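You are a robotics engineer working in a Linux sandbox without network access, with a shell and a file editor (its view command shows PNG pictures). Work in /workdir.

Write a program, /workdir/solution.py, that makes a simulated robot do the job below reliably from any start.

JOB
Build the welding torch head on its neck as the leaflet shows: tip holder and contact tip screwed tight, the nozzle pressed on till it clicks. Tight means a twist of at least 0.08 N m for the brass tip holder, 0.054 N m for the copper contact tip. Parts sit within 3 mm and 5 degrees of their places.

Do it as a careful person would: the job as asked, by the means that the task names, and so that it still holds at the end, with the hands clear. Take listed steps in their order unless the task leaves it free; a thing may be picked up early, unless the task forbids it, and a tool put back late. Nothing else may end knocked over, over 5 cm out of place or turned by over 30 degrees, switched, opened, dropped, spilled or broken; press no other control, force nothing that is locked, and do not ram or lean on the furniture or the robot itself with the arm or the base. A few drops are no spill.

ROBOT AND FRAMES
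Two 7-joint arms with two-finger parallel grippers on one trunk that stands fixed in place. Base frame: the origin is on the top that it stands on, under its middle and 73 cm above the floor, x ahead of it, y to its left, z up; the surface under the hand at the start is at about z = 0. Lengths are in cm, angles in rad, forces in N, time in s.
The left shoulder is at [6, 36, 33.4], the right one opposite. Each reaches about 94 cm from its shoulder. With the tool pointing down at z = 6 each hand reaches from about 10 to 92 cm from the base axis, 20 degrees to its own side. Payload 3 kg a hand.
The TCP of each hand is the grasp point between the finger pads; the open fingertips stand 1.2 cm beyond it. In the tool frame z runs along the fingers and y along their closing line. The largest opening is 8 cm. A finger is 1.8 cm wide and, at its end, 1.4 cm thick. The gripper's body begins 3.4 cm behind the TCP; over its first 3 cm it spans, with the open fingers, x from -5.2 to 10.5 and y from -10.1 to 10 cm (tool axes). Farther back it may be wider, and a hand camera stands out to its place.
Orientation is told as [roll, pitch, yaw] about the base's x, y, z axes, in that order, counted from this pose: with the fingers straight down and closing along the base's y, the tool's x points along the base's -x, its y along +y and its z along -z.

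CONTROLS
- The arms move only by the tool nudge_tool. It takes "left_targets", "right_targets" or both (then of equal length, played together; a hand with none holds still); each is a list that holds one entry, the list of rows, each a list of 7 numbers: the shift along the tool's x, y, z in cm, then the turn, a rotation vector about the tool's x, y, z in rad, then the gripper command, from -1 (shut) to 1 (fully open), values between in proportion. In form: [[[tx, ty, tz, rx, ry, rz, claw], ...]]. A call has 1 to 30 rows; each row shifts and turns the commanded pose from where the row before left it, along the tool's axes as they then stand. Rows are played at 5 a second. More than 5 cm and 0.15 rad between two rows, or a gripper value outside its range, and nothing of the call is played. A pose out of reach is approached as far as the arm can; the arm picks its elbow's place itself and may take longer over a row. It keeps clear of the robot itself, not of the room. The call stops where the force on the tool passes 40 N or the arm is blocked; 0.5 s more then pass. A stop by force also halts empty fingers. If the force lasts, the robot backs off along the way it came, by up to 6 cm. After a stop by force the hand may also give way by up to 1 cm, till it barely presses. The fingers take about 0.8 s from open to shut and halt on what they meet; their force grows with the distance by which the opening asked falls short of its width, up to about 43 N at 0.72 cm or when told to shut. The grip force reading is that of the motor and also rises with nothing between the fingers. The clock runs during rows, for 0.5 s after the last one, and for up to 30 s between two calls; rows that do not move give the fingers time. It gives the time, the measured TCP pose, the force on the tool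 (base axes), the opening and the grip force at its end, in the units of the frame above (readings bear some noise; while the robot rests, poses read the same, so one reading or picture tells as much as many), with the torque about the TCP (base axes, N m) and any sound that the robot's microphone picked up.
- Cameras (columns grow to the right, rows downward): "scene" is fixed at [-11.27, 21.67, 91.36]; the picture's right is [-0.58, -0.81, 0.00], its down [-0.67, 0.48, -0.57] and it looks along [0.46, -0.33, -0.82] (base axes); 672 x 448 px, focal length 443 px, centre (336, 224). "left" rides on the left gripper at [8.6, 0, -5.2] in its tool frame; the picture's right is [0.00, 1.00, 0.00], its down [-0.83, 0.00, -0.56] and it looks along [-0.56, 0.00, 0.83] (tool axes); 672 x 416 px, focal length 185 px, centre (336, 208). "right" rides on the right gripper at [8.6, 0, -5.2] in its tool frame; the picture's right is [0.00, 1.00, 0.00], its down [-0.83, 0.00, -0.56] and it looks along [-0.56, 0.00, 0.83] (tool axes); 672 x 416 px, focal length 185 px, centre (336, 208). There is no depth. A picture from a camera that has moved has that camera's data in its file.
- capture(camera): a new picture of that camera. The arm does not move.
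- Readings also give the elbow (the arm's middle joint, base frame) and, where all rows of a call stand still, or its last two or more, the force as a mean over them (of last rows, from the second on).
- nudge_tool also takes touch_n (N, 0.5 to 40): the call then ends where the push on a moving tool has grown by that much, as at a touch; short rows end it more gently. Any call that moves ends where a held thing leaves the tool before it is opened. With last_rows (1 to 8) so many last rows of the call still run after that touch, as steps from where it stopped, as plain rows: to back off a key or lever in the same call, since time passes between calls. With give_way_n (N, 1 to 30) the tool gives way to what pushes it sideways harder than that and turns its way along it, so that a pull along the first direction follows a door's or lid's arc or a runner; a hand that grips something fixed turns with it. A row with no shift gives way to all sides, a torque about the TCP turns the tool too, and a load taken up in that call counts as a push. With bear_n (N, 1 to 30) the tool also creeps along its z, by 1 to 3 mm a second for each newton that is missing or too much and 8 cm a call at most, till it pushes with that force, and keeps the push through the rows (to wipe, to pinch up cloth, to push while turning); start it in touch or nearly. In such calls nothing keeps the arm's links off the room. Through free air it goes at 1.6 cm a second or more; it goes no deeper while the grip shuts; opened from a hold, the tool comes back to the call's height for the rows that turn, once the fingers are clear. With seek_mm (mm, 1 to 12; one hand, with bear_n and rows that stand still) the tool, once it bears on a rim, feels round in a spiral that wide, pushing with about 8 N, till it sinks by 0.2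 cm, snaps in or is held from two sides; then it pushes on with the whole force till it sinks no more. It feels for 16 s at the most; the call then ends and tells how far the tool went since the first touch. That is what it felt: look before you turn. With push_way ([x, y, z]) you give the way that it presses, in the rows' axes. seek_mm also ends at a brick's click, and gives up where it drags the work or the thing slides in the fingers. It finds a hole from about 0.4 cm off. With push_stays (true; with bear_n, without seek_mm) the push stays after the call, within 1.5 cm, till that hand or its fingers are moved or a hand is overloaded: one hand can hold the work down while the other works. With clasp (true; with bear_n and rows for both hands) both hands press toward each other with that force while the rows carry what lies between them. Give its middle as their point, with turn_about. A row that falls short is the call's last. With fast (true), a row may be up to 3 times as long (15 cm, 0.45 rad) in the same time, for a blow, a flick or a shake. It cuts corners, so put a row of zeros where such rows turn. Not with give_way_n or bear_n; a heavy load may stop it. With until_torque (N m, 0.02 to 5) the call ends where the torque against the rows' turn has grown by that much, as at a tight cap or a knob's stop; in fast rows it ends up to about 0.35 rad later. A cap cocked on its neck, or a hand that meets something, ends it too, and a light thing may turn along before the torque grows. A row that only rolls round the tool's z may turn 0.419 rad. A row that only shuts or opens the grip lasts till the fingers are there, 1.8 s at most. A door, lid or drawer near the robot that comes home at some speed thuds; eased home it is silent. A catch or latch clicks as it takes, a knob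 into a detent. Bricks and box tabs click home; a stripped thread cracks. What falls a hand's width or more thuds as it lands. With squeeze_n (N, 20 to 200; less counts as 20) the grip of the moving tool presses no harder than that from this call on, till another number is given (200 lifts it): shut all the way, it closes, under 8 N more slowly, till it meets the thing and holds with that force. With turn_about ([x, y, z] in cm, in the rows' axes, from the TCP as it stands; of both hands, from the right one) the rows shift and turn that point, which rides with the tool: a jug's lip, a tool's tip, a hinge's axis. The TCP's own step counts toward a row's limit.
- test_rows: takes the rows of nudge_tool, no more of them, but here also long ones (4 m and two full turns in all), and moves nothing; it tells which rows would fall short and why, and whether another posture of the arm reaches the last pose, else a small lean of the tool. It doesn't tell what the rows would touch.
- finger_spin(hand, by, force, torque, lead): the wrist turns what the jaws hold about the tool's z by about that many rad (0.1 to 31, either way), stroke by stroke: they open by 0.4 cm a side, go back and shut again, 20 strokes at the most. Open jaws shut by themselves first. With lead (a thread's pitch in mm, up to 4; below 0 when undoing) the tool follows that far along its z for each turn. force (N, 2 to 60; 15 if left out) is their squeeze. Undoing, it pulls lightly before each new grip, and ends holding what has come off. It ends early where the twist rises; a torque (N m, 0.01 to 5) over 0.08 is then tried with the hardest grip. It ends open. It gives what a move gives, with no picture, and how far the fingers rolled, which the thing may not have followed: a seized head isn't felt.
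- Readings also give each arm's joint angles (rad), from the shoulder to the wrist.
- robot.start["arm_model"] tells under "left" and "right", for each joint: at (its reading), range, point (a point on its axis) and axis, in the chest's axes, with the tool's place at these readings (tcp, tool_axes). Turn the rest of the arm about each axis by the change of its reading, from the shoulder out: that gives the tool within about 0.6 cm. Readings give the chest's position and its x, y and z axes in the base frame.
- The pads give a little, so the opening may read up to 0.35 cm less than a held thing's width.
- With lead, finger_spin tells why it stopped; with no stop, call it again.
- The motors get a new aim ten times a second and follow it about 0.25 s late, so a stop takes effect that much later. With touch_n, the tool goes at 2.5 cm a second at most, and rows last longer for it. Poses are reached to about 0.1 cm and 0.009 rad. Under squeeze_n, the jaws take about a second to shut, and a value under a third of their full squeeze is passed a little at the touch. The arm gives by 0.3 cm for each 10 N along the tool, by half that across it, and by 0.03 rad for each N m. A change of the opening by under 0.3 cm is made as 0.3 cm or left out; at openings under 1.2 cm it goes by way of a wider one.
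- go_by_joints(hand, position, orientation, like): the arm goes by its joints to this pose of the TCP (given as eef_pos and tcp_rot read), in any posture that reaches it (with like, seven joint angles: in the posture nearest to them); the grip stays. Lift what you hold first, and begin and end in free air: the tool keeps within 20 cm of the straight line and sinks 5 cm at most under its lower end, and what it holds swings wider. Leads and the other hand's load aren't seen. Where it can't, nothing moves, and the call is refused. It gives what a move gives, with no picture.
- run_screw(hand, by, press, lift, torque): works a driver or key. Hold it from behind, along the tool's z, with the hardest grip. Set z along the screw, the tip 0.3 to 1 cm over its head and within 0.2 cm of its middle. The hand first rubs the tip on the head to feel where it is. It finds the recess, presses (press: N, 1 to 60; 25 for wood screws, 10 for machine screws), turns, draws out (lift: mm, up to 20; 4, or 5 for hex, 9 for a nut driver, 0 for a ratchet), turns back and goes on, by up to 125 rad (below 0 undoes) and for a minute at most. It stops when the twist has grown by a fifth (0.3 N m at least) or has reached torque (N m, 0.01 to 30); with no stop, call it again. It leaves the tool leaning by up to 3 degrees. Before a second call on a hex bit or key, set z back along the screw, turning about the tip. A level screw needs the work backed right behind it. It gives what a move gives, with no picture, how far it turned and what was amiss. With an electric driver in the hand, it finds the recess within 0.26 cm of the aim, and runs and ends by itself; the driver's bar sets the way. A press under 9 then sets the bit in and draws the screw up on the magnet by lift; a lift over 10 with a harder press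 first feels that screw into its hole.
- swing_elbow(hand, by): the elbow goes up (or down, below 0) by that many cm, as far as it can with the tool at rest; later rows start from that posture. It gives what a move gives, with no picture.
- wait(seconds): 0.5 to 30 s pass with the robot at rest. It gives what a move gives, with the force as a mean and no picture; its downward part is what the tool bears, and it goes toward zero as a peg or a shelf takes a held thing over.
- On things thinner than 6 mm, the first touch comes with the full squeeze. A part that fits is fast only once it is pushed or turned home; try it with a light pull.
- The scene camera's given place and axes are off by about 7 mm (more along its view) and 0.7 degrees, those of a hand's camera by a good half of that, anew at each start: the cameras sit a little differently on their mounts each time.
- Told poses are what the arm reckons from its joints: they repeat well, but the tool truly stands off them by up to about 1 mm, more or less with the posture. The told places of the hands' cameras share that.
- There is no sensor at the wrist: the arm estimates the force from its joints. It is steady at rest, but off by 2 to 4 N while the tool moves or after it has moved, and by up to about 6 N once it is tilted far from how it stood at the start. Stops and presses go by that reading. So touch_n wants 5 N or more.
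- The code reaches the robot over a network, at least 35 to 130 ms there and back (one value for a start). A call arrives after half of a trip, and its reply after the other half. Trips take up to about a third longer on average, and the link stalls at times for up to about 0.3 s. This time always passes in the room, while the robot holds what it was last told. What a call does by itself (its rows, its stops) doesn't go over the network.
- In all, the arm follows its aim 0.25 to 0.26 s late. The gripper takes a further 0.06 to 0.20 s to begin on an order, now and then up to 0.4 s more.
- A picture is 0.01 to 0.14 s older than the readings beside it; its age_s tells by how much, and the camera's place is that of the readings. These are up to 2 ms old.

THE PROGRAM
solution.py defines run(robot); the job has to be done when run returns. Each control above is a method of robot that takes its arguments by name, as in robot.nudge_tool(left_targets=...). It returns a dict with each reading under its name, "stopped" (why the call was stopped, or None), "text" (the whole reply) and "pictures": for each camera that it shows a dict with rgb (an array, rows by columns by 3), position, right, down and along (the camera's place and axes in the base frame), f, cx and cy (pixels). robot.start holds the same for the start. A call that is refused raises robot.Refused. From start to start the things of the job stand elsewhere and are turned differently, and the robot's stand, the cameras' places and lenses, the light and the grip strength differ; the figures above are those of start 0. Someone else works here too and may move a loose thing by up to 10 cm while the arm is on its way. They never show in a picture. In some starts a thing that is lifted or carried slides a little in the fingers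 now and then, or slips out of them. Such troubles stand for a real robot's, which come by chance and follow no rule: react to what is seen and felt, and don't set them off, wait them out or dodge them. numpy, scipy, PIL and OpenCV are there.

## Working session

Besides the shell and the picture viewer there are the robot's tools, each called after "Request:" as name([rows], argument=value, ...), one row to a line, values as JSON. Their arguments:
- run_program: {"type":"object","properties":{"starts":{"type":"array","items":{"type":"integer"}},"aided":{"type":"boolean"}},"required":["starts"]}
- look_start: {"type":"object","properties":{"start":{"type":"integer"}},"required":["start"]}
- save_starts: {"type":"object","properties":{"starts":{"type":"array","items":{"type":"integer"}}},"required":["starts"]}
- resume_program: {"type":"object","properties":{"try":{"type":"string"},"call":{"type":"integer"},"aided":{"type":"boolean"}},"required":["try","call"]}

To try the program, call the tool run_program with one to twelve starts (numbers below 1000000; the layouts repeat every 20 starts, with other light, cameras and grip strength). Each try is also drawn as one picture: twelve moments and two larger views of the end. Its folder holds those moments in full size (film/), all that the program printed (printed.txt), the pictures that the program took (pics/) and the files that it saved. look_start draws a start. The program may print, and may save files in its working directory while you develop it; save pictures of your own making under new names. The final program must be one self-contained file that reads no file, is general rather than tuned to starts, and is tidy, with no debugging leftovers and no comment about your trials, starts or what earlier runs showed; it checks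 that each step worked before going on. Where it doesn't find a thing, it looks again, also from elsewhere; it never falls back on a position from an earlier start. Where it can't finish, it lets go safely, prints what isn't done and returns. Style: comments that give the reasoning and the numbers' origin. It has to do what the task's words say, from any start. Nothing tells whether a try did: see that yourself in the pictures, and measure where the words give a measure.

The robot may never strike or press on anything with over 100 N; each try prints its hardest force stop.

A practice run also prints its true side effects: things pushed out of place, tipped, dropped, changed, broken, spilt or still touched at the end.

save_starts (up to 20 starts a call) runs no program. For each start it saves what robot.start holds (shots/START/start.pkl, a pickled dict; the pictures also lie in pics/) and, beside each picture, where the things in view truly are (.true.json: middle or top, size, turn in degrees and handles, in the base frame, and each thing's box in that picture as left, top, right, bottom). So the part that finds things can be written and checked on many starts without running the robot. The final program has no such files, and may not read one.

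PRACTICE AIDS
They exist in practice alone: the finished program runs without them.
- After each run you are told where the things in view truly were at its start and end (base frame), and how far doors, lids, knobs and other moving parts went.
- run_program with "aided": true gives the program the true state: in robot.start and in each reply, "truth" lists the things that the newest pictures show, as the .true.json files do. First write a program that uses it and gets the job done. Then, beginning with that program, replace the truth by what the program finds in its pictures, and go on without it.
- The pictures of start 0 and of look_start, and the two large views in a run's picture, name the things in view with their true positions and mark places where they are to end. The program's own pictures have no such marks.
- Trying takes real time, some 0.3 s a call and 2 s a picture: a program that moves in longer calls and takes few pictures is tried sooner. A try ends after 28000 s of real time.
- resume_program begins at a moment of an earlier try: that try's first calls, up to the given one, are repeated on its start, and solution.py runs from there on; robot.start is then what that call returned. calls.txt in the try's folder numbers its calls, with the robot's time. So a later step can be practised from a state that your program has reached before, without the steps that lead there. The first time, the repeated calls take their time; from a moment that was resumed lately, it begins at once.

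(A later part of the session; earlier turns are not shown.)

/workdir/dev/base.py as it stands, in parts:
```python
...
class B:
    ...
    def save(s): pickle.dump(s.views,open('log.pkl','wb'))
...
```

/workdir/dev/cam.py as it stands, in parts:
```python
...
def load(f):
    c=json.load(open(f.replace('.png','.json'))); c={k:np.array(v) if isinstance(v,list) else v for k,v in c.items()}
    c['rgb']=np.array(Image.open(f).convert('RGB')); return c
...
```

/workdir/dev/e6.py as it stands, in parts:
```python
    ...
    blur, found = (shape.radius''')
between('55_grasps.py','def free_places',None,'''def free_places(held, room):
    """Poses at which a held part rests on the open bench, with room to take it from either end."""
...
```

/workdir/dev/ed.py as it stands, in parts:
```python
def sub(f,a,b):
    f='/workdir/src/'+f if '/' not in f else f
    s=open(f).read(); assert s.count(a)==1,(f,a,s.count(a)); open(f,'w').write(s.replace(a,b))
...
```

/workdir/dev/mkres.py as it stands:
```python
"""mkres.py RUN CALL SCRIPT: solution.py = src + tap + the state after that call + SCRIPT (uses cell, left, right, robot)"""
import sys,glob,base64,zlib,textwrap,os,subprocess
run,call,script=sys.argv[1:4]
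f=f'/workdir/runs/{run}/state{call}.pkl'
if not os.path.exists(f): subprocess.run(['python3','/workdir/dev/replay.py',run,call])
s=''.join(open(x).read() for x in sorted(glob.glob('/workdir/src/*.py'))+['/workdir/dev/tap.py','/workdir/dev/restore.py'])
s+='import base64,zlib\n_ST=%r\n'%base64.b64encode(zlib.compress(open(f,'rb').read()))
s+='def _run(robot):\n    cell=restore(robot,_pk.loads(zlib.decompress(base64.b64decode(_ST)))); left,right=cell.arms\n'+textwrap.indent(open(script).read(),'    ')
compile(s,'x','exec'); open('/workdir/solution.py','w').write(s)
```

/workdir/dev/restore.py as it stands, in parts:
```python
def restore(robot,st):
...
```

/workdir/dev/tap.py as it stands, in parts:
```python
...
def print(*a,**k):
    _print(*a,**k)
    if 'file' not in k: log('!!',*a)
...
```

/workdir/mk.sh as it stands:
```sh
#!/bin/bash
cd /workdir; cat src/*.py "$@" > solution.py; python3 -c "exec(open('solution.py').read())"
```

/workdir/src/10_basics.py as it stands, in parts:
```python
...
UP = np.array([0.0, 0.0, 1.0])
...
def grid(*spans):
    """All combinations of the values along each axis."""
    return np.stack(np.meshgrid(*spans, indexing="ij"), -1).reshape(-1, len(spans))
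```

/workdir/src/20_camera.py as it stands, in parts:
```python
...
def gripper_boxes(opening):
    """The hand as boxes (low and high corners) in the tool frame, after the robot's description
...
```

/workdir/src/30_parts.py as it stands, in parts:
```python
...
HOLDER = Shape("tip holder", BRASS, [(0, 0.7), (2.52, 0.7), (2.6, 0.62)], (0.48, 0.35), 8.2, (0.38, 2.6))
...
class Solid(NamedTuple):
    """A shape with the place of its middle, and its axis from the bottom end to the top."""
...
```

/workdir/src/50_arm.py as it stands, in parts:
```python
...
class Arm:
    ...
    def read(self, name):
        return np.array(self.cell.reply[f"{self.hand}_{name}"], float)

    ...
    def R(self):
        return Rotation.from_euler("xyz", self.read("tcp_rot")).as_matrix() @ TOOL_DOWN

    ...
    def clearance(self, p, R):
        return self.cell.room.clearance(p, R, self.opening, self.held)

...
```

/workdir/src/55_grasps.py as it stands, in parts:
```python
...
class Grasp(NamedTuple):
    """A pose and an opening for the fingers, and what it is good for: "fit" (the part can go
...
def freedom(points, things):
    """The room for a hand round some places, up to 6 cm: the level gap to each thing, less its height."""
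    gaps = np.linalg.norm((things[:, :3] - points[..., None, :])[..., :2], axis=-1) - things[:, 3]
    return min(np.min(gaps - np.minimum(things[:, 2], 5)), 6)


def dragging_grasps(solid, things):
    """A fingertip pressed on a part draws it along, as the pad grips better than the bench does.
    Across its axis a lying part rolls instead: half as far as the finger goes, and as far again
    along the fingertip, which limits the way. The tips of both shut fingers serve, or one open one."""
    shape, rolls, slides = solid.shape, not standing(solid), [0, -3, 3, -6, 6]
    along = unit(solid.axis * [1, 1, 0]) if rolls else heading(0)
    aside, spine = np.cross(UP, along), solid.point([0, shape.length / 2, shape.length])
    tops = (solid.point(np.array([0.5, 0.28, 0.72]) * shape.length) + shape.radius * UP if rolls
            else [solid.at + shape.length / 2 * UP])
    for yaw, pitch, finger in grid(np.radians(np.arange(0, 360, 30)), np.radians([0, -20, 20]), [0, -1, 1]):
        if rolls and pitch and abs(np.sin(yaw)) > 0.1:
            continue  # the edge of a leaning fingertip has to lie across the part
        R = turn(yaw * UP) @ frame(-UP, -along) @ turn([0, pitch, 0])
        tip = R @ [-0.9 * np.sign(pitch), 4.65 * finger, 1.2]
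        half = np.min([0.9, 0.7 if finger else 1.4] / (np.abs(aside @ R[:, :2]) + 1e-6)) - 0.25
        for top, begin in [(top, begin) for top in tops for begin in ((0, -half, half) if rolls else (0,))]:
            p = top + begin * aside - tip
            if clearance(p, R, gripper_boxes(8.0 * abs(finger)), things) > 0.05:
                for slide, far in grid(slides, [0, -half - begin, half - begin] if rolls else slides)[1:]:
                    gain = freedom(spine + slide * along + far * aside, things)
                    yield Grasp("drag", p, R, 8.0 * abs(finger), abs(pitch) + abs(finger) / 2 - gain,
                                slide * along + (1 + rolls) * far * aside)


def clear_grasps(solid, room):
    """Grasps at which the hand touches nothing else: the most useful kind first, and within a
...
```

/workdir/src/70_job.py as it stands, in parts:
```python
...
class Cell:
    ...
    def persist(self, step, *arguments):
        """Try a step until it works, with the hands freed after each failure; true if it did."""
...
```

```bash
cd /workdir && cat dev/tap.py | head -80; cat dev/restore.py; grep -n "slipped" -B14 runs/065_start220/log.txt | cut -c1-200 | head -50; ls runs/065_start220/pics | tail -5; sed -n 1,60p src/20_camera.py
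```

```text
# ---- development only: records every call
import pickle as _pk, time as _tm, traceback as _tb
np.set_printoptions(precision=2, suppress=True, linewidth=200)
def log(*a):
    with open('log.txt','a') as f: print(*a,file=f)
_NOTES=[]; _T=[None]
def _f(x):
    if isinstance(x,Solid): return '%s@%s/%s'%(x.shape.name.split()[-1],x.at.round(2),x.axis.round(3))
    if isinstance(x,Grasp): return '%s p%s rpy%s op%.1f c%.2f'%(x.purpose,x.p.round(2),np.degrees(Rotation.from_matrix(x.R@TOOL_DOWN).as_euler('xyz')).round(),x.opening,x.cost)
    if isinstance(x,Arm): return x.hand
    if isinstance(x,Shape): return x.name
    if isinstance(x,View): return 'v%d'%x.n
    if isinstance(x,(tuple,list)): return '('+', '.join(_f(y) for y in x)+')'
    if isinstance(x,(float,np.floating)): return '%.3f'%x
    if isinstance(x,Cell): return ''
    return str(x).replace('\n','')[:60]
def _plain(x):
    if isinstance(x,Solid): return ('solid',x.shape.name,x.at,x.axis)
    if isinstance(x,View): return ('view',x.n)
    if isinstance(x,(Arm,Cell,Shape,Grasp)): return _f(x)
    if isinstance(x,(tuple,list)): return [_plain(y) for y in x]
    return x
def _wrap(owner,name,args=True,enter=False):
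    g=owner if isinstance(owner,dict) else None
    fn=g[name] if g is not None else getattr(owner,name)
    def w(*a,**k):
        if enter: log('>>',name,_f(a) if args else '')
        A=_plain(a); t=_tm.process_time(); r=fn(*a,**k)
        if not enter: log('  =',name,_f(a) if args else '','->',_f(r),'%.1fs'%(_tm.process_time()-t)); _NOTES.append((name,A,_plain(r)))
        return r
    if g is not None: g[name]=w
    else: setattr(owner,name,w)
for _n in _WRAP_FUNCS if '_WRAP_FUNCS' in globals() else ('settle','shows','refit_held','find_on_neck','wide_bore_votes'):
    if _n in globals(): _wrap(globals(),_n)
for _n in ('choose_grasp',): _wrap(Cell,_n)
for _n in ('survey','measure_neck','inspect','straddle','set_down','hand_over','put_on','screw','press','fit','recover','take_off','park'):
    if hasattr(Cell,_n): _wrap(Cell,_n,enter=True)
_cal=calibrate
def calibrate(p):
    r=_cal(p); log('  = calibrate',r[0].round(3).tolist(),'%.2f'%r[1]); return r
_look=Arm.look; _VIEWS={}
def _lk(s):
    v=_look(s); v.n=len(_T[0].rec); _VIEWS[v.n]=(v.at,v.axes,v.screens,s.gain); return v
Arm.look=_lk
_loc=Room.locate
def _lc(s,*a):
    t=_tm.process_time(); _loc(s,*a); log('  = locate',*['%s%s'%(x.name.split()[-1],s.loose[x].at.round(1) if x in s.loose else None) for x in PARTS if x not in s.built],'%.0fs'%(_tm.process_time()-t))
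Room.locate=_lc
_mn=Cell.measure_neck
def _m(s,a): _mn(s,a); log('  = neck',a.hand,a.neck.at.round(3).tolist())
Cell.measure_neck=_m
class _Tap:
    def __init__(s,r): s._r=r; s.start=r.start; s.Refused=r.Refused; s.rec=[]
    def __getattr__(s,n):
        def f(**k):
            short={a:(b if 'targets' not in a else len(b[0])) for a,b in k.items() if a not in('like','orientation','position','hand','camera','push_way')}
            try: r=getattr(s._r,n)(**k)
            except s.Refused as e:
                s.rec.append((n,k,('refused',str(e)))); log('#%d'%len(s.rec),n,'REFUSED',np.round(k.get('position',0),1),e); raise
            c=dict(r); c['pictures']={a:dict(b,rgb=cv2.imencode('.png',b['rgb'])[1]) for a,b in r.get('pictures',{}).items()}
            s.rec.append((n,k,c))
            h=k.get('hand') or k.get('camera') or ('left' if 'left_targets' in k else 'right')
            if n=='test_rows': log('#%d'%len(s.rec),'test',h[0],r['text'][:3],r['text'].split('(row')[-1][:150].replace('\n',' '))
            elif n=='capture': log('#%d'%len(s.rec),'capture',h,' '.join('%s %s/%s'%(t['name'].split()[-1],t['centre'],t.get('tilt')) for t in r.get('truth',[]) if t['name'].split()[-1] in('ring','holder','diffuser','tip','nozzle')))
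            else: log('#%d'%len(s.rec),n[:5],h[0],'t',r['t'],r[h+'_eef_pos'],r[h+'_tcp_rot'],'op',r[h+'_opening'],'F',r[h+'_wrist_force'],*['%s=%s'%(a.replace('left_','').replace('right_','')[:7],b) for a,b in short.items()],(r['stopped'] or '')[:70],*['%s: %s'%(a,b) for a,b in r.items() if not a.startswith(('left','right','chest','text','truth','pict','stop')) and a!='t'])
            return r
        return f
_run=run
def run(robot):
    t=_T[0]=_Tap(robot)
    try: _run(t)
    finally: _pk.dump((robot.start,t.rec),open('rec.pkl','wb')); _pk.dump((_NOTES,_VIEWS),open('notes.pkl','wb'))
_print=print
def print(*a,**k):
    _print(*a,**k)
    if 'file' not in k: log('!!',*a)
_search=search
def search(g,v,*a,**k):
def restore(robot,st):
    SH={s.name:s for s in PARTS+(NECK,)}
    first=robot.start; robot.start=st['model']; c=Cell(robot); c.reply=dict(st['reply'])
    def un(x):
        if isinstance(x,tuple) and x and isinstance(x[0],str):
            if x[0]=='solid': return Solid(SH[x[1]],x[2],x[3])
            if x[0]=='shape': return SH[x[1]]
            if x[0]=='arm': return c.arms[x[1]=='right']
            if x[0]=='dict': return {un(k):un(v) for k,v in x[1]}
        if isinstance(x,list): return [un(y) for y in x]
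        return x
    for a,b in st['cell'].items(): setattr(c,a,un(b))
    for a,b in st['room'].items(): setattr(c.room,a,un(b))
    for m,d in zip(c.arms,st['arms']):
        for a,b in d.items(): setattr(m,a,un(b))
        m.unreached=[]
    return c
239-#200 nudge l t 352.1 [37.62, -20.89, 1.3] [0.0, -0.002, -0.808] op 2.28 F [1.2, -0.1, 1.0] targets=12 touch_n=7.0 
240-#201 capture left ring [37.0, -8.0, 7.6]/0 diffuser [12.9, -3.3, 1.1]/0 holder [37.6, -20.8, 0.7]/90 tip [39.4, -22.5, 0.5]/90 nozzle [28.4, -23.5, 1.2]/90
241-  = shows (v201, holder@[ 37.61 -20.84   0.69]/[-0.69  0.72  0.  ]) -> True 0.0s
242-  = wide_bore_votes (holder@[ 37.62 -20.85   0.7 ]/[-0.68  0.73  0.  ], (v174, v182, v190, v198, v201)) -> 0.558 0.0s
243-  = settle (holder@[ 37.61 -20.84   0.69]/[-0.69  0.72  0.  ], (v174, v182, v190, v198, v201)) -> holder@[ 37.62 -20.85   0.7 ]/[-0.68  0.73  0.  ] 0.2s
244-#202 nudge l t 353.8 [37.61, -20.9, 1.3] [0.0, -0.002, -0.817] op 2.28 F [0.4, 0.6, 0.6] targets=4 
245-#203 nudge l t 354.7 [37.61, -20.9, 1.3] [0.0, -0.002, -0.817] op 1.32 F [0.4, 0.7, 0.8] targets=1 squeeze=40 
246-  = grip holder@[ 37.62 -20.85   0.7 ]/[-0.68  0.73  0.  ] held holder@[0.03 0.   0.6 ]/[ 1.  0. -0.]
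247-#204 nudge l t 355.9 [37.61, -20.89, 4.84] [0.0, -0.002, -0.817] op 1.32 F [-2.1, -1.0, -0.8] targets=3 
248->> set_down (, left)
249-#205 test l eve every row is in reach
250-#206 test l eve every row is in reach
251-#207 test l eve every row is in reach
252-#208 nudge l t 359.0 [26.85, -1.56, 7.93] [-0.003, -0.005, -0.056] op 0.0 F [1.3, -0.9, 1.4] targets=17 stopped in row 11 (left hand): the held thing left the tool; the comma
253:!! Attempt 2: the tip holder slipped out of the fingers.
771_right.png
781_left.json
781_left.png
789_left.json
789_left.png


# ---------------------------------------------------------------- cameras

# The hand camera as built, in the tool frame (from the robot's description).
CAMERA_AT = np.array([8.63, 0.0, -5.18])
CAMERA_AXES = frame([-0.5618, 0.0, 0.8273], np.array([0.0, 1.0, 0.0]))


def mounted(error):
    """Place and axes of a hand camera in the tool frame, given how it sits off on its mount."""
    return CAMERA_AT + CAMERA_AXES @ error[:3], CAMERA_AXES @ turn(error[3:6])


def sample(image, pixels):
    """An image's values between pixel centres, which lie at half-integer places."""
    grid = (pixels.reshape(-1, pixels.shape[-2], 2) - 0.5).astype(np.float32)
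    found = cv2.remap(image, grid, None, cv2.INTER_LINEAR, borderMode=cv2.BORDER_REPLICATE)
    return found.reshape(pixels.shape[:-1] + image.shape[2:])


def gripper_boxes(opening):
    """The hand as boxes (low and high corners) in the tool frame, after the robot's description
    and pictures of one hand taken by the other. Its own camera sees the first five."""
    w = opening / 2 - 0.05
    return np.array([
        ((-0.9, w, -0.6), (0.9, w + 1.4, 1.2)), ((-0.9, -w - 1.4, -0.6), (0.9, -w, 1.2)),  # fingertips
        ((-1.1, w + 0.2, -3.4), (1.1, w + 2.7, -0.6)), ((-1.1, -w - 2.7, -3.4), (1.1, -w - 0.2, -0.6)),
        ((-2.1, -10.3, -11), (2.1, 10.3, -3.4)),  # body, which widens toward the wrist
        ((-2.7, -4.5, -11), (2.7, 4.5, -5)), ((-3.2, -4.5, -11), (3.2, 4.5, -7)),
        ((-5.3, -1.7, -8.1), (0, 1.7, -4.3)),  # the box on its back
        ((0, -0.6, -10), (5.5, 0.6, -7.6)), ((5.5, -0.6, -9), (8, 0.6, -6.6)),  # the camera's stalk
        ((7.3, -1.4, -8.5), (10.8, 1.4, -4.7)),  # the camera
        ((-3.3, -10.3, -16), (3.3, 10.3, -10.5)), ((-5.2, -5.2, -30), (5.2, 5.2, -10))])  # wrist


def behind(screen, eye, points):
    """Which points are hidden from the eye by a screen: (place, axes, boxes in that frame)."""
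    p, R, boxes = screen
    rays = R.T @ (points - eye).reshape(-1, 3).T + 1e-9
    low, high = np.moveaxis(boxes - (eye - p) @ R, 1, 0)[..., None] / rays
    enter, leave = np.minimum(low, high).max(1), np.maximum(low, high).min(1)
    return np.any((enter < leave) & (enter < 1) & (leave > 0), 0).reshape(points.shape[:-1])


class View:
    """A picture with the place and axes (right, down, along) of its camera, and the screens
    known to stand in it. `gain` turns the bench's colour into a mid grey."""

    def __init__(self, picture, at, axes, screens=(), gain=1.0):
        self.rgb = (picture["rgb"] * gain).astype(np.float32)
        self.f = picture["f"]
        self.centre = np.array([picture["cx"], picture["cy"]])
        self.at, self.axes, self.screens = at, axes, list(screens)

    def project(self, points):
        local = (points - self.at) @ self.axes
        return local[..., :2] / np.maximum(local[..., 2:], 0.1) * self.f + self.centre

    def inside(self, pixels, margin=2):
```

View /workdir/runs/065_start220/pics/789_left.png

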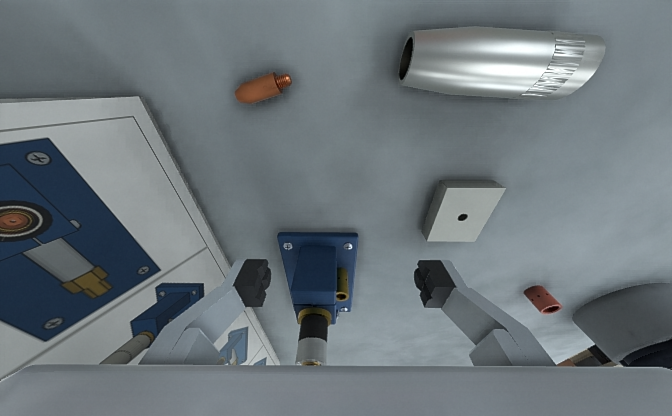

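```bash
cd /workdir && grep -n "no hand" -B26 runs/065_start220/log.txt | cut -c1-220 | head -34
```

```text
364-#303 capture right ring [37.0, -8.0, 7.6]/0 diffuser [12.9, -3.3, 1.1]/0 holder [35.0, -7.4, 2.0]/180 tip [39.4, -22.5, 0.5]/90 nozzle [28.4, -23.5, 1.2]/90
365-#304 nudge r t 503.3 [34.0, -24.99, 30.0] [0.002, 0.0, -0.002] op 7.97 F [0.4, -0.5, 0.0] targets=8 
366-#305 capture right ring [37.0, -8.0, 7.6]/0 diffuser [12.9, -3.3, 1.1]/0 holder [35.0, -7.4, 2.0]/180 tip [39.4, -22.5, 0.5]/90 nozzle [28.4, -23.5, 1.2]/90
367-  = locate holder[35.1 -7.4  2.1] diffuser[13.  -3.3  1.3] tip[ 39.4 -22.5   0.5] nozzle[ 28.4 -23.4   1.2] 10s
368-#306 go_by r t 516.6 [41.37, -55.35, 41.79] [-0.005, -0.007, -0.002] op 7.97 F [-0.4, -2.1, -0.5] 
369-#307 go_by r t 519.4 [54.9, -62.09, 37.73] [0.037, 0.054, 0.085] op 7.97 F [-1.1, -1.2, 1.2] 
370-#308 test l eve every row is in reach
371-#309 test l eve every row is in reach
372-#310 go_by l t 522.3 [41.37, 55.29, 41.8] [0.005, -0.009, 0.0] op 7.97 F [-0.7, 0.3, 0.6] 
373-#311 go_by l t 525.7 [28.03, -7.48, 20.99] [0.003, 0.0, 0.0] op 7.97 F [1.6, 0.1, 0.8] 
374-#312 test l eve every row is in reach
375-#313 nudge l t 528.8 [28.11, -7.44, 7.06] [0.001, 0.0, 0.0] op 7.97 F [1.2, -0.8, 1.4] targets=12 
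376-#314 nudge l t 529.5 [28.11, -7.44, 7.06] [0.001, 0.0, 0.0] op 7.97 F [1.2, -0.7, 1.4] targets=1 
377-#315 capture left ring [37.0, -8.0, 7.6]/0 diffuser [12.9, -3.3, 1.1]/0 holder [35.0, -7.4, 2.0]/180 tip [39.4, -22.5, 0.5]/90 nozzle [28.4, -23.5, 1.2]/90
378-#316 test l eve every row is in reach
379-#317 test l eve every row is in reach
380-#318 nudge l t 531.6 [28.07, -7.36, 21.06] [0.001, 0.0, 0.0] op 7.97 F [-0.7, -0.3, -0.8] targets=6 
381-#319 go_by l t 538.5 [35.11, -14.41, 20.98] [-0.002, -0.004, 1.571] op 7.97 F [-0.2, -0.4, -0.3] 
382-#320 test l eve every row is in reach
383-#321 nudge l t 541.5 [35.07, -14.43, 7.09] [-0.002, -0.004, 1.573] op 7.97 F [2.1, 0.2, -0.2] targets=12 
384-#322 nudge l t 542.3 [35.07, -14.43, 7.09] [-0.002, -0.004, 1.573] op 7.97 F [2.2, 0.2, -0.1] targets=1 
385-#323 capture left ring [37.0, -8.0, 7.6]/0 diffuser [12.9, -3.3, 1.1]/0 holder [35.0, -7.4, 2.0]/180 tip [39.4, -22.5, 0.5]/90 nozzle [28.4, -23.5, 1.2]/90
386-  = shows (v323, holder@[35.   -7.45  1.98]/[ 0.01 -0.04 -1.  ]) -> True 0.0s
387-  = wide_bore_votes (holder@[35.02 -7.45  2.  ]/[ 0. -0. -1.], (v315, v323)) -> 0.000 0.0s
388-  = settle (holder@[35.   -7.45  1.98]/[ 0.01 -0.04 -1.  ], (v315, v323)) -> holder@[35.02 -7.45  2.  ]/[ 0. -0. -1.] 0.1s
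389->> straddle (, tip holder, (v315, v323))
390:!! Attempt 5: no hand can get at the tip holder.
--
415-#344 capture right ring [37.0, -8.0, 7.6]/0 diffuser [12.9, -3.3, 1.1]/0 holder [35.0, -7.4, 2.0]/180 tip [39.4, -22.5, 0.5]/90 nozzle [28.4, -23.5, 1.2]/90
416-#345 nudge r t 582.6 [36.95, -6.96, 31.94] [-0.002, 0.002, -0.002] op 7.97 F [-0.8, 0.3, -0.3] targets=8 
417-#346 capture right ring [37.0, -8.0, 7.6]/0 diffuser [12.9, -3.3, 1.1]/0 holder [35.0, -7.4, 2.0]/180 tip [39.4, -22.5, 0.5]/90 nozzle [28.4, -23.5, 1.2]/90
418-  = locate holder[35.1 -7.5  2. ] diffuser[12.9 -3.3  1.1] tip[ 39.4 -22.5   0.6] nozzle[ 28.4 -23.6   1. ] 10s
419-#347 go_by r t 596.1 [41.33, -55.41, 41.88] [-0.006, -0.01, 0.002] op 7.97 F [0.4, 1.3, 0.9] 
420-#348 go_by r t 598.9 [54.92, -62.1, 37.78] [0.033, 0.054, 0.082] op 7.97 F [-0.7, -0.8, -1.3] 
```

```bash
cd /workdir && ls runs/065_start220/pics | grep -E "^(31|32|78|77).*png"; python3 -c "
from PIL import Image
import glob
fs=sorted(glob.glob('runs/065_start220/pics/*_left.png'))
a=Image.open('runs/065_start220/pics/781_left.png').crop((236,150,436,380)).resize((800,920),Image.LANCZOS)
b=Image.open('runs/065_start220/pics/789_left.png').crop((236,170,436,400)).resize((800,920),Image.LANCZOS)
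c=Image.new('RGB',(1600,920)); c.paste(a,(0,0)); c.paste(b,(800,0)); c.save('/tmp/corner.png')"
```

```text
311_left.png
319_left.png
327_left.png
329_left.png
771_right.png
781_left.png
789_left.png
```

View /tmp/corner.png

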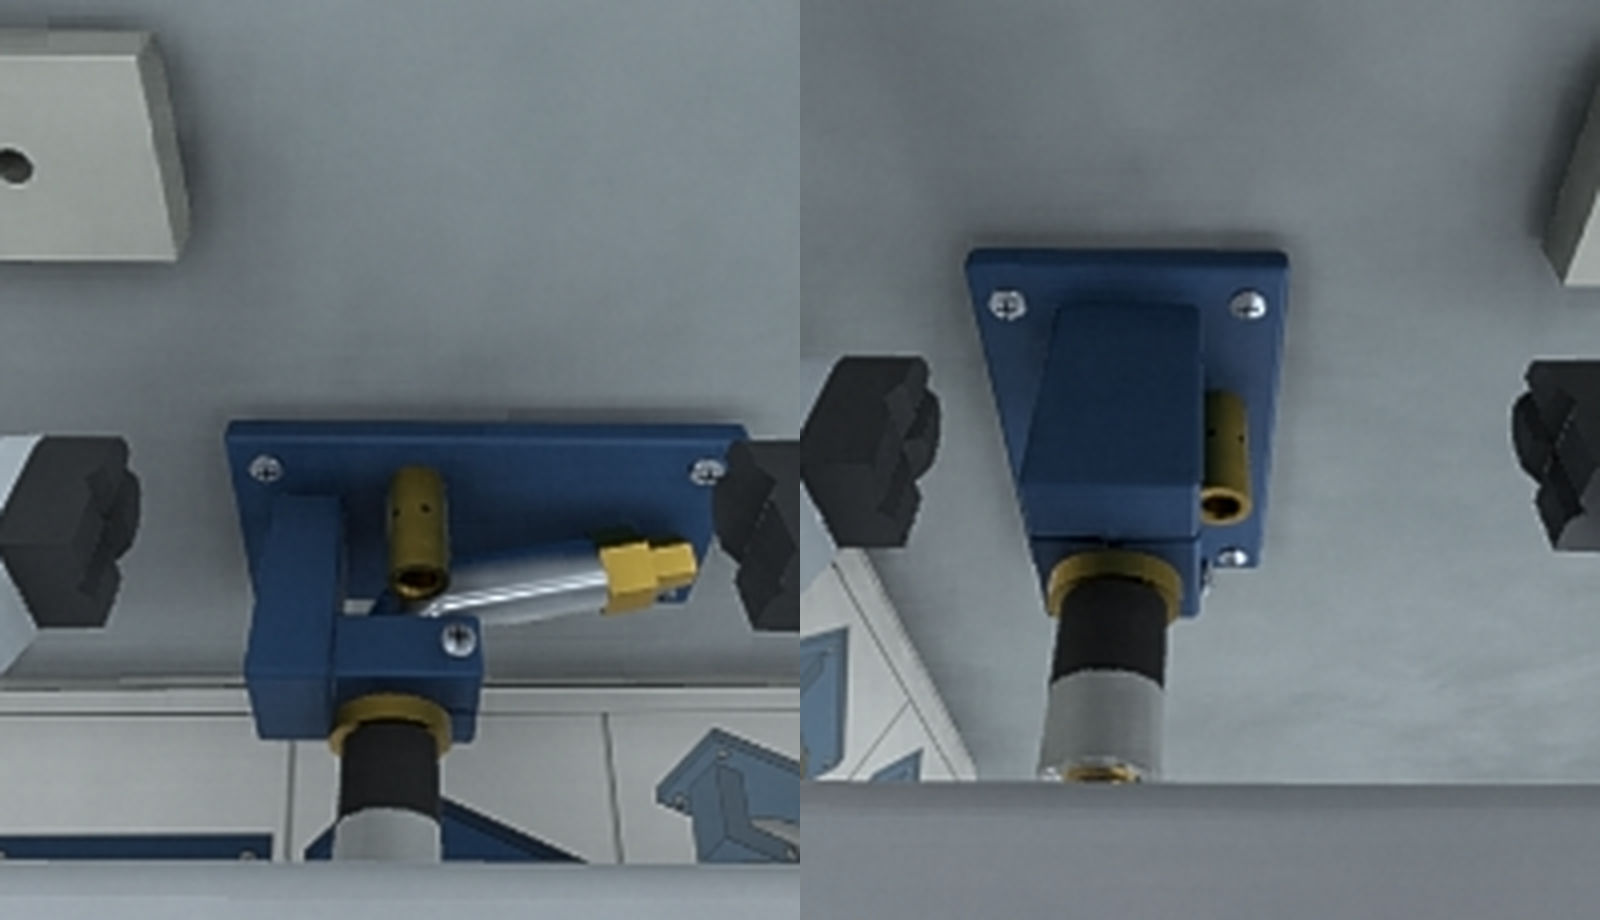

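```bash
cd /workdir && cp -r src src_bak065 && python3 - <<'E'
exec(open('/workdir/dev/ed.py').read())
sub('55_grasps.py','''        for top, begin in [(top, begin) for top in tops for begin in ((0, -half, half) if rolls else (0,))]:
            p = top + begin * aside - tip
            if clearance(p, R, gripper_boxes(8.0 * abs(finger)), things) > 0.05:
                for slide, far in grid(slides, [0, -half - begin, half - begin] if rolls else slides)[1:]:
                    gain = freedom(spine + slide * along + far * aside, things)
                    yield Grasp("drag", p, R, 8.0 * abs(finger), abs(pitch) + abs(finger) / 2 - gain,
                                slide * along + (1 + rolls) * far * aside)
''','''        # Of a standing part under the clamp's edge, a leaning fingertip can still cover the outer half.
        begins, way = ((0, -half, half), aside) if rolls else ({0, -1.9 * np.sign(pitch)}, R[:, 0])
        for top, begin in [(top, begin) for top in tops for begin in begins]:
            p, effort = top + begin * way - tip, abs(pitch) + abs(finger) / 2 + (not rolls) * abs(begin)
            if clearance(p, R, gripper_boxes(8.0 * abs(finger)), things) > 0.05:
                for slide, far in grid(slides, [0, -half - begin, half - begin] if rolls else slides)[1:]:
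                    gain = freedom(spine + slide * along + far * aside, things)
                    yield Grasp("drag", p, R, 8.0 * abs(finger), effort - gain,
                                slide * along + (1 + rolls) * far * aside)
''')
E
./mk.sh dev/tap.py; ls dev; cat dev/ed.py; python3 dev/replay.py 065_start220 305 2>&1 | tail -3
```

```text
G.pkl
_h.py
around.sh
ba.pkl
ba.py
base.py
bores.pkl
brief.sh
cal.py
cam.py
chk.py
chk2.py
cover.py
curve.py
e1.py
e2.py
e3.py
e4.py
e5.py
e6.py
e7.py
ed.py
fine.py
fing.py
fing2.py
head.py
kin.py
layouts.py
lib.py
loc.py
mkres.py
mont.py
notes.py
p1.py
p10.py
p2.py
p3.py
p4.py
p5.py
p6.py
p7.py
p8.py
p9.py
phase.pkl
q1.py
rep.py
replay.py
restore.py
ringexp.py
s1.py
s1a.py
s2.py
s3.py
s4.py
st.py
surv.pkl
surv.py
t1.py
t10.py
t11.py
t12.py
t13.py
t14.py
t15.py
t16.py
t17.py
t18.py
t19.py
t2.py
t20.py
t21.py
t22.py
t23.py
t24.py
t3.py
t4.py
t5.py
t6.py
t7.py
t8.py
t9.py
tap.py
vw.py
why.sh
def sub(f,a,b):
    f='/workdir/src/'+f if '/' not in f else f
    s=open(f).read(); assert s.count(a)==1,(f,a,s.count(a)); open(f,'w').write(s.replace(a,b))
def between(f,a,b,new):
    f='/workdir/src/'+f if '/' not in f else f
    s=open(f).read(); assert s.count(a)==1,(f,a,s.count(a)); i=s.index(a); j=s.index(b,i+len(a)) if b else len(s); open(f,'w').write(s[:i]+new+s[j:])
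saved 305 call no. 300
```

```bash
cd /workdir && cat > /tmp/t.py <<'E'
import pickle,glob,numpy as np,types,itertools
src=''.join(open(x).read() for x in sorted(glob.glob('/workdir/src/*.py')))+open('/workdir/dev/restore.py').read()
exec(src)
np.set_printoptions(precision=2,suppress=True)
st=pickle.load(open('/workdir/runs/065_start220/state305.pkl','rb'))
rb=types.SimpleNamespace(start=None)
c=restore(rb,st)
s=Solid(HOLDER,np.array([35.02,-7.45,2.0]),-UP)
c.room.loose[HOLDER]=s
print(c.room.stand)
for g in itertools.islice(clear_grasps(s,c.room),8): print(g.purpose,g.p,g.R[:,2],g.opening,round(g.cost,2),g.way)
E
python3 /tmp/t.py
```

```text
(array([37.02, -8.01,  0.  ]), array([[1., 0., 0.],
       [0., 1., 0.],
       [0., 0., 1.]]))
drag [33.67 -7.45  4.09] [ 0.34  0.   -0.94] 0.0 -0.43 [-6.  6.  0.]
drag [33.67 -7.45  4.09] [ 0.34 -0.   -0.94] 0.0 -0.43 [-6.  6.  0.]
drag [33.67 -2.8   4.09] [ 0.34  0.   -0.94] 8.0 0.07 [-6.  6.  0.]
drag [ 33.67 -12.1    4.09] [ 0.34  0.   -0.94] 8.0 0.07 [-6.  6.  0.]
drag [ 33.67 -12.1    4.09] [ 0.34 -0.   -0.94] 8.0 0.07 [-6.  6.  0.]
drag [33.67 -2.8   4.09] [ 0.34 -0.   -0.94] 8.0 0.07 [-6.  6.  0.]
drag [33.67 -7.45  4.09] [ 0.34  0.   -0.94] 0.0 0.86 [-6.  3.  0.]
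drag [33.67 -7.45  4.09] [ 0.34 -0.   -0.94] 0.0 0.86 [-6.  3.  0.]
```

```bash
cd /workdir && cat > /tmp/s.py <<'E'
cell.room.loose[HOLDER]=Solid(HOLDER,np.array([35.1,-7.4,2.1]),-UP)
print(cell.persist(cell.fit,HOLDER))
E
python3 dev/mkres.py 065_start220 305 /tmp/s.py; sed -n 298,302p runs/065_start220/calls.txt | cut -c1-100
```

```text
298 501.1 s capture
299 503.3 s nudge_tool
300 503.4 s capture
301 516.6 s go_by_joints
302 519.4 s go_by_joints
```

Request:
resume_program(try="065_start220", call=300, aided=true)

```text
start 220: the program ran to its end; ended at 1023 s after 208 calls; force stops 0; side effects: none; picture: runs/066_start220/film.png
truly, at the start (base frame, cm): insulator ring middle [27.8, 2.9, 0.6], turned -118.0 degrees; gas diffuser middle [12.9, -3.3, 1.1], turned -131.0 degrees; brass tip holder middle [34.9, -13.9, 0.7], turned 74.0 degrees; copper contact tip middle [39.4, -22.5, 0.5], turned 16.0 degrees; gas nozzle middle [28.4, -23.5, 1.2], turned 87.0 degrees; torch head leaflet middle [55.4, -0.9, 13.3], turned -89.0 degrees; board relay middle [42.5, -42.9, 2.1], turned 0.0 degrees; power board leaflet middle [62.4, -60.0, 13.3], turned -90.0 degrees; striped capacitor middle [42.0, -36.5, 3.5], turned -90.0 degrees; board relay middle [35.5, -42.9, 2.1], turned 0.0 degrees; striped capacitor middle [35.0, -36.5, 3.5], turned 0.0 degrees; pink parts pad middle [35.0, -39.5, 0.6], turned -90.0 degrees; ring choke middle [28.0, -42.9, 2.6], turned 0.0 degrees; striped capacitor middle [28.0, -36.5, 3.5], turned -180.0 degrees
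truly, at the end (base frame, cm): insulator ring middle [37.0, -8.0, 7.6], turned -146.0 degrees; gas diffuser middle [12.9, -3.3, 1.1], turned -131.0 degrees; brass tip holder middle [37.0, -8.0, 9.5], turned 148.0 degrees; copper contact tip middle [39.4, -22.5, 0.5], turned 16.0 degrees; gas nozzle middle [28.4, -23.5, 1.2], turned 87.0 degrees; contact tip rack middle [26.0, -14.5, 0.6], turned -90.0 degrees; torch head leaflet middle [55.4, -0.9, 13.3], turned -89.0 degrees; striped capacitor middle [35.0, -36.5, 3.5], turned 0.0 degrees; striped capacitor middle [42.0, -36.5, 3.5], turned -90.0 degrees; striped capacitor middle [28.0, -36.5, 3.5], turned -180.0 degrees; pink parts pad middle [35.0, -39.5, 0.6], turned -90.0 degrees
True
```

```bash
cd /workdir && grep -E "choose_grasp|!!|>> (set_down|hand_over|screw)|finge" runs/066_start220/log.txt | cut -c1-230
```

```text
  = choose_grasp (, holder@[35.03 -7.49  2.01]/[ 0. -0. -1.]) -> (left, drag p[33.68 -7.49  4.09] rpy[  0. -20.   0.] op0.0 c-0.40) 1.0s
  = choose_grasp (, holder@[33.49 -6.    1.39]/[ 0.7  -0.72 -0.  ]) -> (left, shift p[33.49 -6.    2.16] rpy[ -0.  10. 158.] op3.3 c1.01) 0.8s
>> set_down (, left)
  = choose_grasp (, holder@[26.04 -0.06  0.68]/[-1.   -0.05 -0.  ]) -> (left, pass p[26.96 -0.02  1.33] rpy[   0.    0. -177.] op3.0 c0.00) 0.0s
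>> hand_over (, left)
>> screw (, right, holder@[37.06 -7.99  9.93]/[-0.01 -0.    1.  ])
#187 finge r t 875.9 [37.01, -7.94, 10.49] [0.002, -0.003, -0.9] op 2.21 F [-1.0, -0.8, -0.7] by=31 force=22 torque=0.12 lead=1.25  fingers rolled: 17.104 strokes: 6
#188 finge r t 929.8 [37.01, -7.97, 10.22] [-0.001, -0.011, 2.662] op 2.23 F [0.0, -0.3, -1.5] by=31 force=22 torque=0.12 lead=1.25 the twist at the wrist rose to the torque asked for fingers rolled: 10.053 strokes: 6
#189 finge r t 953.3 [37.06, -7.98, 10.33] [-0.002, -0.007, -2.78] op 2.21 F [-1.2, -0.6, -0.3] by=-4.0 force=60 torque=0.3 lead=-1.25  fingers rolled: -3.997 strokes: 3
#196 finge r t 992.5 [37.03, -7.97, 10.44] [0.0, 0.0, 1.729] op 2.21 F [-0.5, -0.8, -0.5] by=31 force=22 torque=0.12 lead=1.25 the twist at the wrist rose to the torque asked for fingers rolled: 2.775 strokes: 4
#197 finge r t 1007.3 [37.03, -8.0, 10.42] [0.0, 0.0, 1.309] op 2.21 F [-1.6, -0.4, 1.0] by=1.0 force=30 torque=0.14400000000000002 lead=1.25 the twist at the wrist rose to the torque asked for fingers rolled: 0.768 strokes: 2
!! True
```

```bash
cd /workdir && cat dev/chk2.py; python3 dev/chk2.py 066; python3 dev/chk2.py 065
```

```text
import pickle,glob,sys
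for g in sorted(glob.glob('/workdir/runs/%s*/rec.pkl'%sys.argv[1])):
    start,rec=pickle.load(open(g,'rb'))
    seq=[];sp=0;sps=[]
    for i,(n,k,r) in enumerate(rec):
        if isinstance(r,tuple): continue
        if n=='finger_spin':
            sp=1 if abs(k['lead'])==1.25 else 2; sps.append('%.2f%s'%(r['fingers rolled'],'T' if 'rose to the torque' in (r['stopped'] or '') else '!' if r['stopped'] else ''))
        if n=='capture':
            seq.append((sp,{t['name'].split()[-1]:t for t in r.get('truth',[]) if t['name'] in('brass tip holder','insulator ring','copper contact tip')}))
    def at(s,w,last):
        x=[d[w]['yaw'] for p,d in seq if p==s and w in d]
        return (x[-1] if last else x[0]) if x else float('nan')
    h0,h1,h2=at(0,'holder',1),at(1,'holder',0),at(2,'holder',0)
    w=lambda a:(a+20)%360-20
    print(g.split('/')[-2],'holder %4.0f %4.0f ring %4.0f tip %3.0f |'%(w(h0-h1),w(h0-h2),w(at(0,'ring',1)-at(1,'ring',0)),w(at(1,'tip',1)-at(2,'tip',0)-h1+h2)),*sps)
066_start220 holder   22  nan ring    0 tip nan | 17.10 10.05T -4.00 2.77T 0.77T
065_start212 holder   -4   -4 ring    0 tip  -3 | 20.25 4.68T -4.00 12.86T -4.00 14.15T -4.00 15.04T 0.04T 20.25 4.57T 0.04T
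065_start213 holder   19   19 ring    0 tip  -3 | 19.55 7.05T -4.00 2.29T 0.77T 16.93 7.94T 0.04T
065_start214 holder   16   16 ring    0 tip  -3 | 20.07 6.79T -4.00 3.00T 0.35T 17.10 7.68T 0.04T
065_start215 holder    3    3 ring    0 tip  -2 | 17.28 8.22T -4.00 4.00T 0.04T 20.25 4.57T 0.04T
065_start216 holder   -6   -6 ring   -8 tip  -2 | 20.07 6.98T -4.00 1.94T 0.04T 20.07 5.01T 0.04T
065_start217 holder   14   14 ring    1 tip   1 | 19.37 7.05T -4.00 3.16T 0.04T 19.20 6.37T 0.04T
065_start218 holder   -4   -4 ring    1 tip  -2 | 20.07 7.89T -4.00 2.55T 0.04T 20.07 5.01T 0.04T
065_start219 holder    3    3 ring    0 tip  -7 | 19.20 9.69T -4.00 9.98T -4.00 4.01T 0.99 17.45 9.65T 0.99
065_start220 holder  nan  nan ring  nan tip nan |
065_start221 holder    4    4 ring   -1 tip  -2 | 20.25 6.81T -4.00 1.97T 0.04T 20.25 4.55T 0.04T
065_start224 holder   -4   -4 ring   12 tip   2 | 20.25 7.07T -4.00 1.13T 0.26T 20.25 4.55T 0.04T
065_start229 holder    8    8 ring    0 tip  -4 | 20.25 5.20T -4.00 3.91T 0.99 20.25 4.55T 0.04T
```

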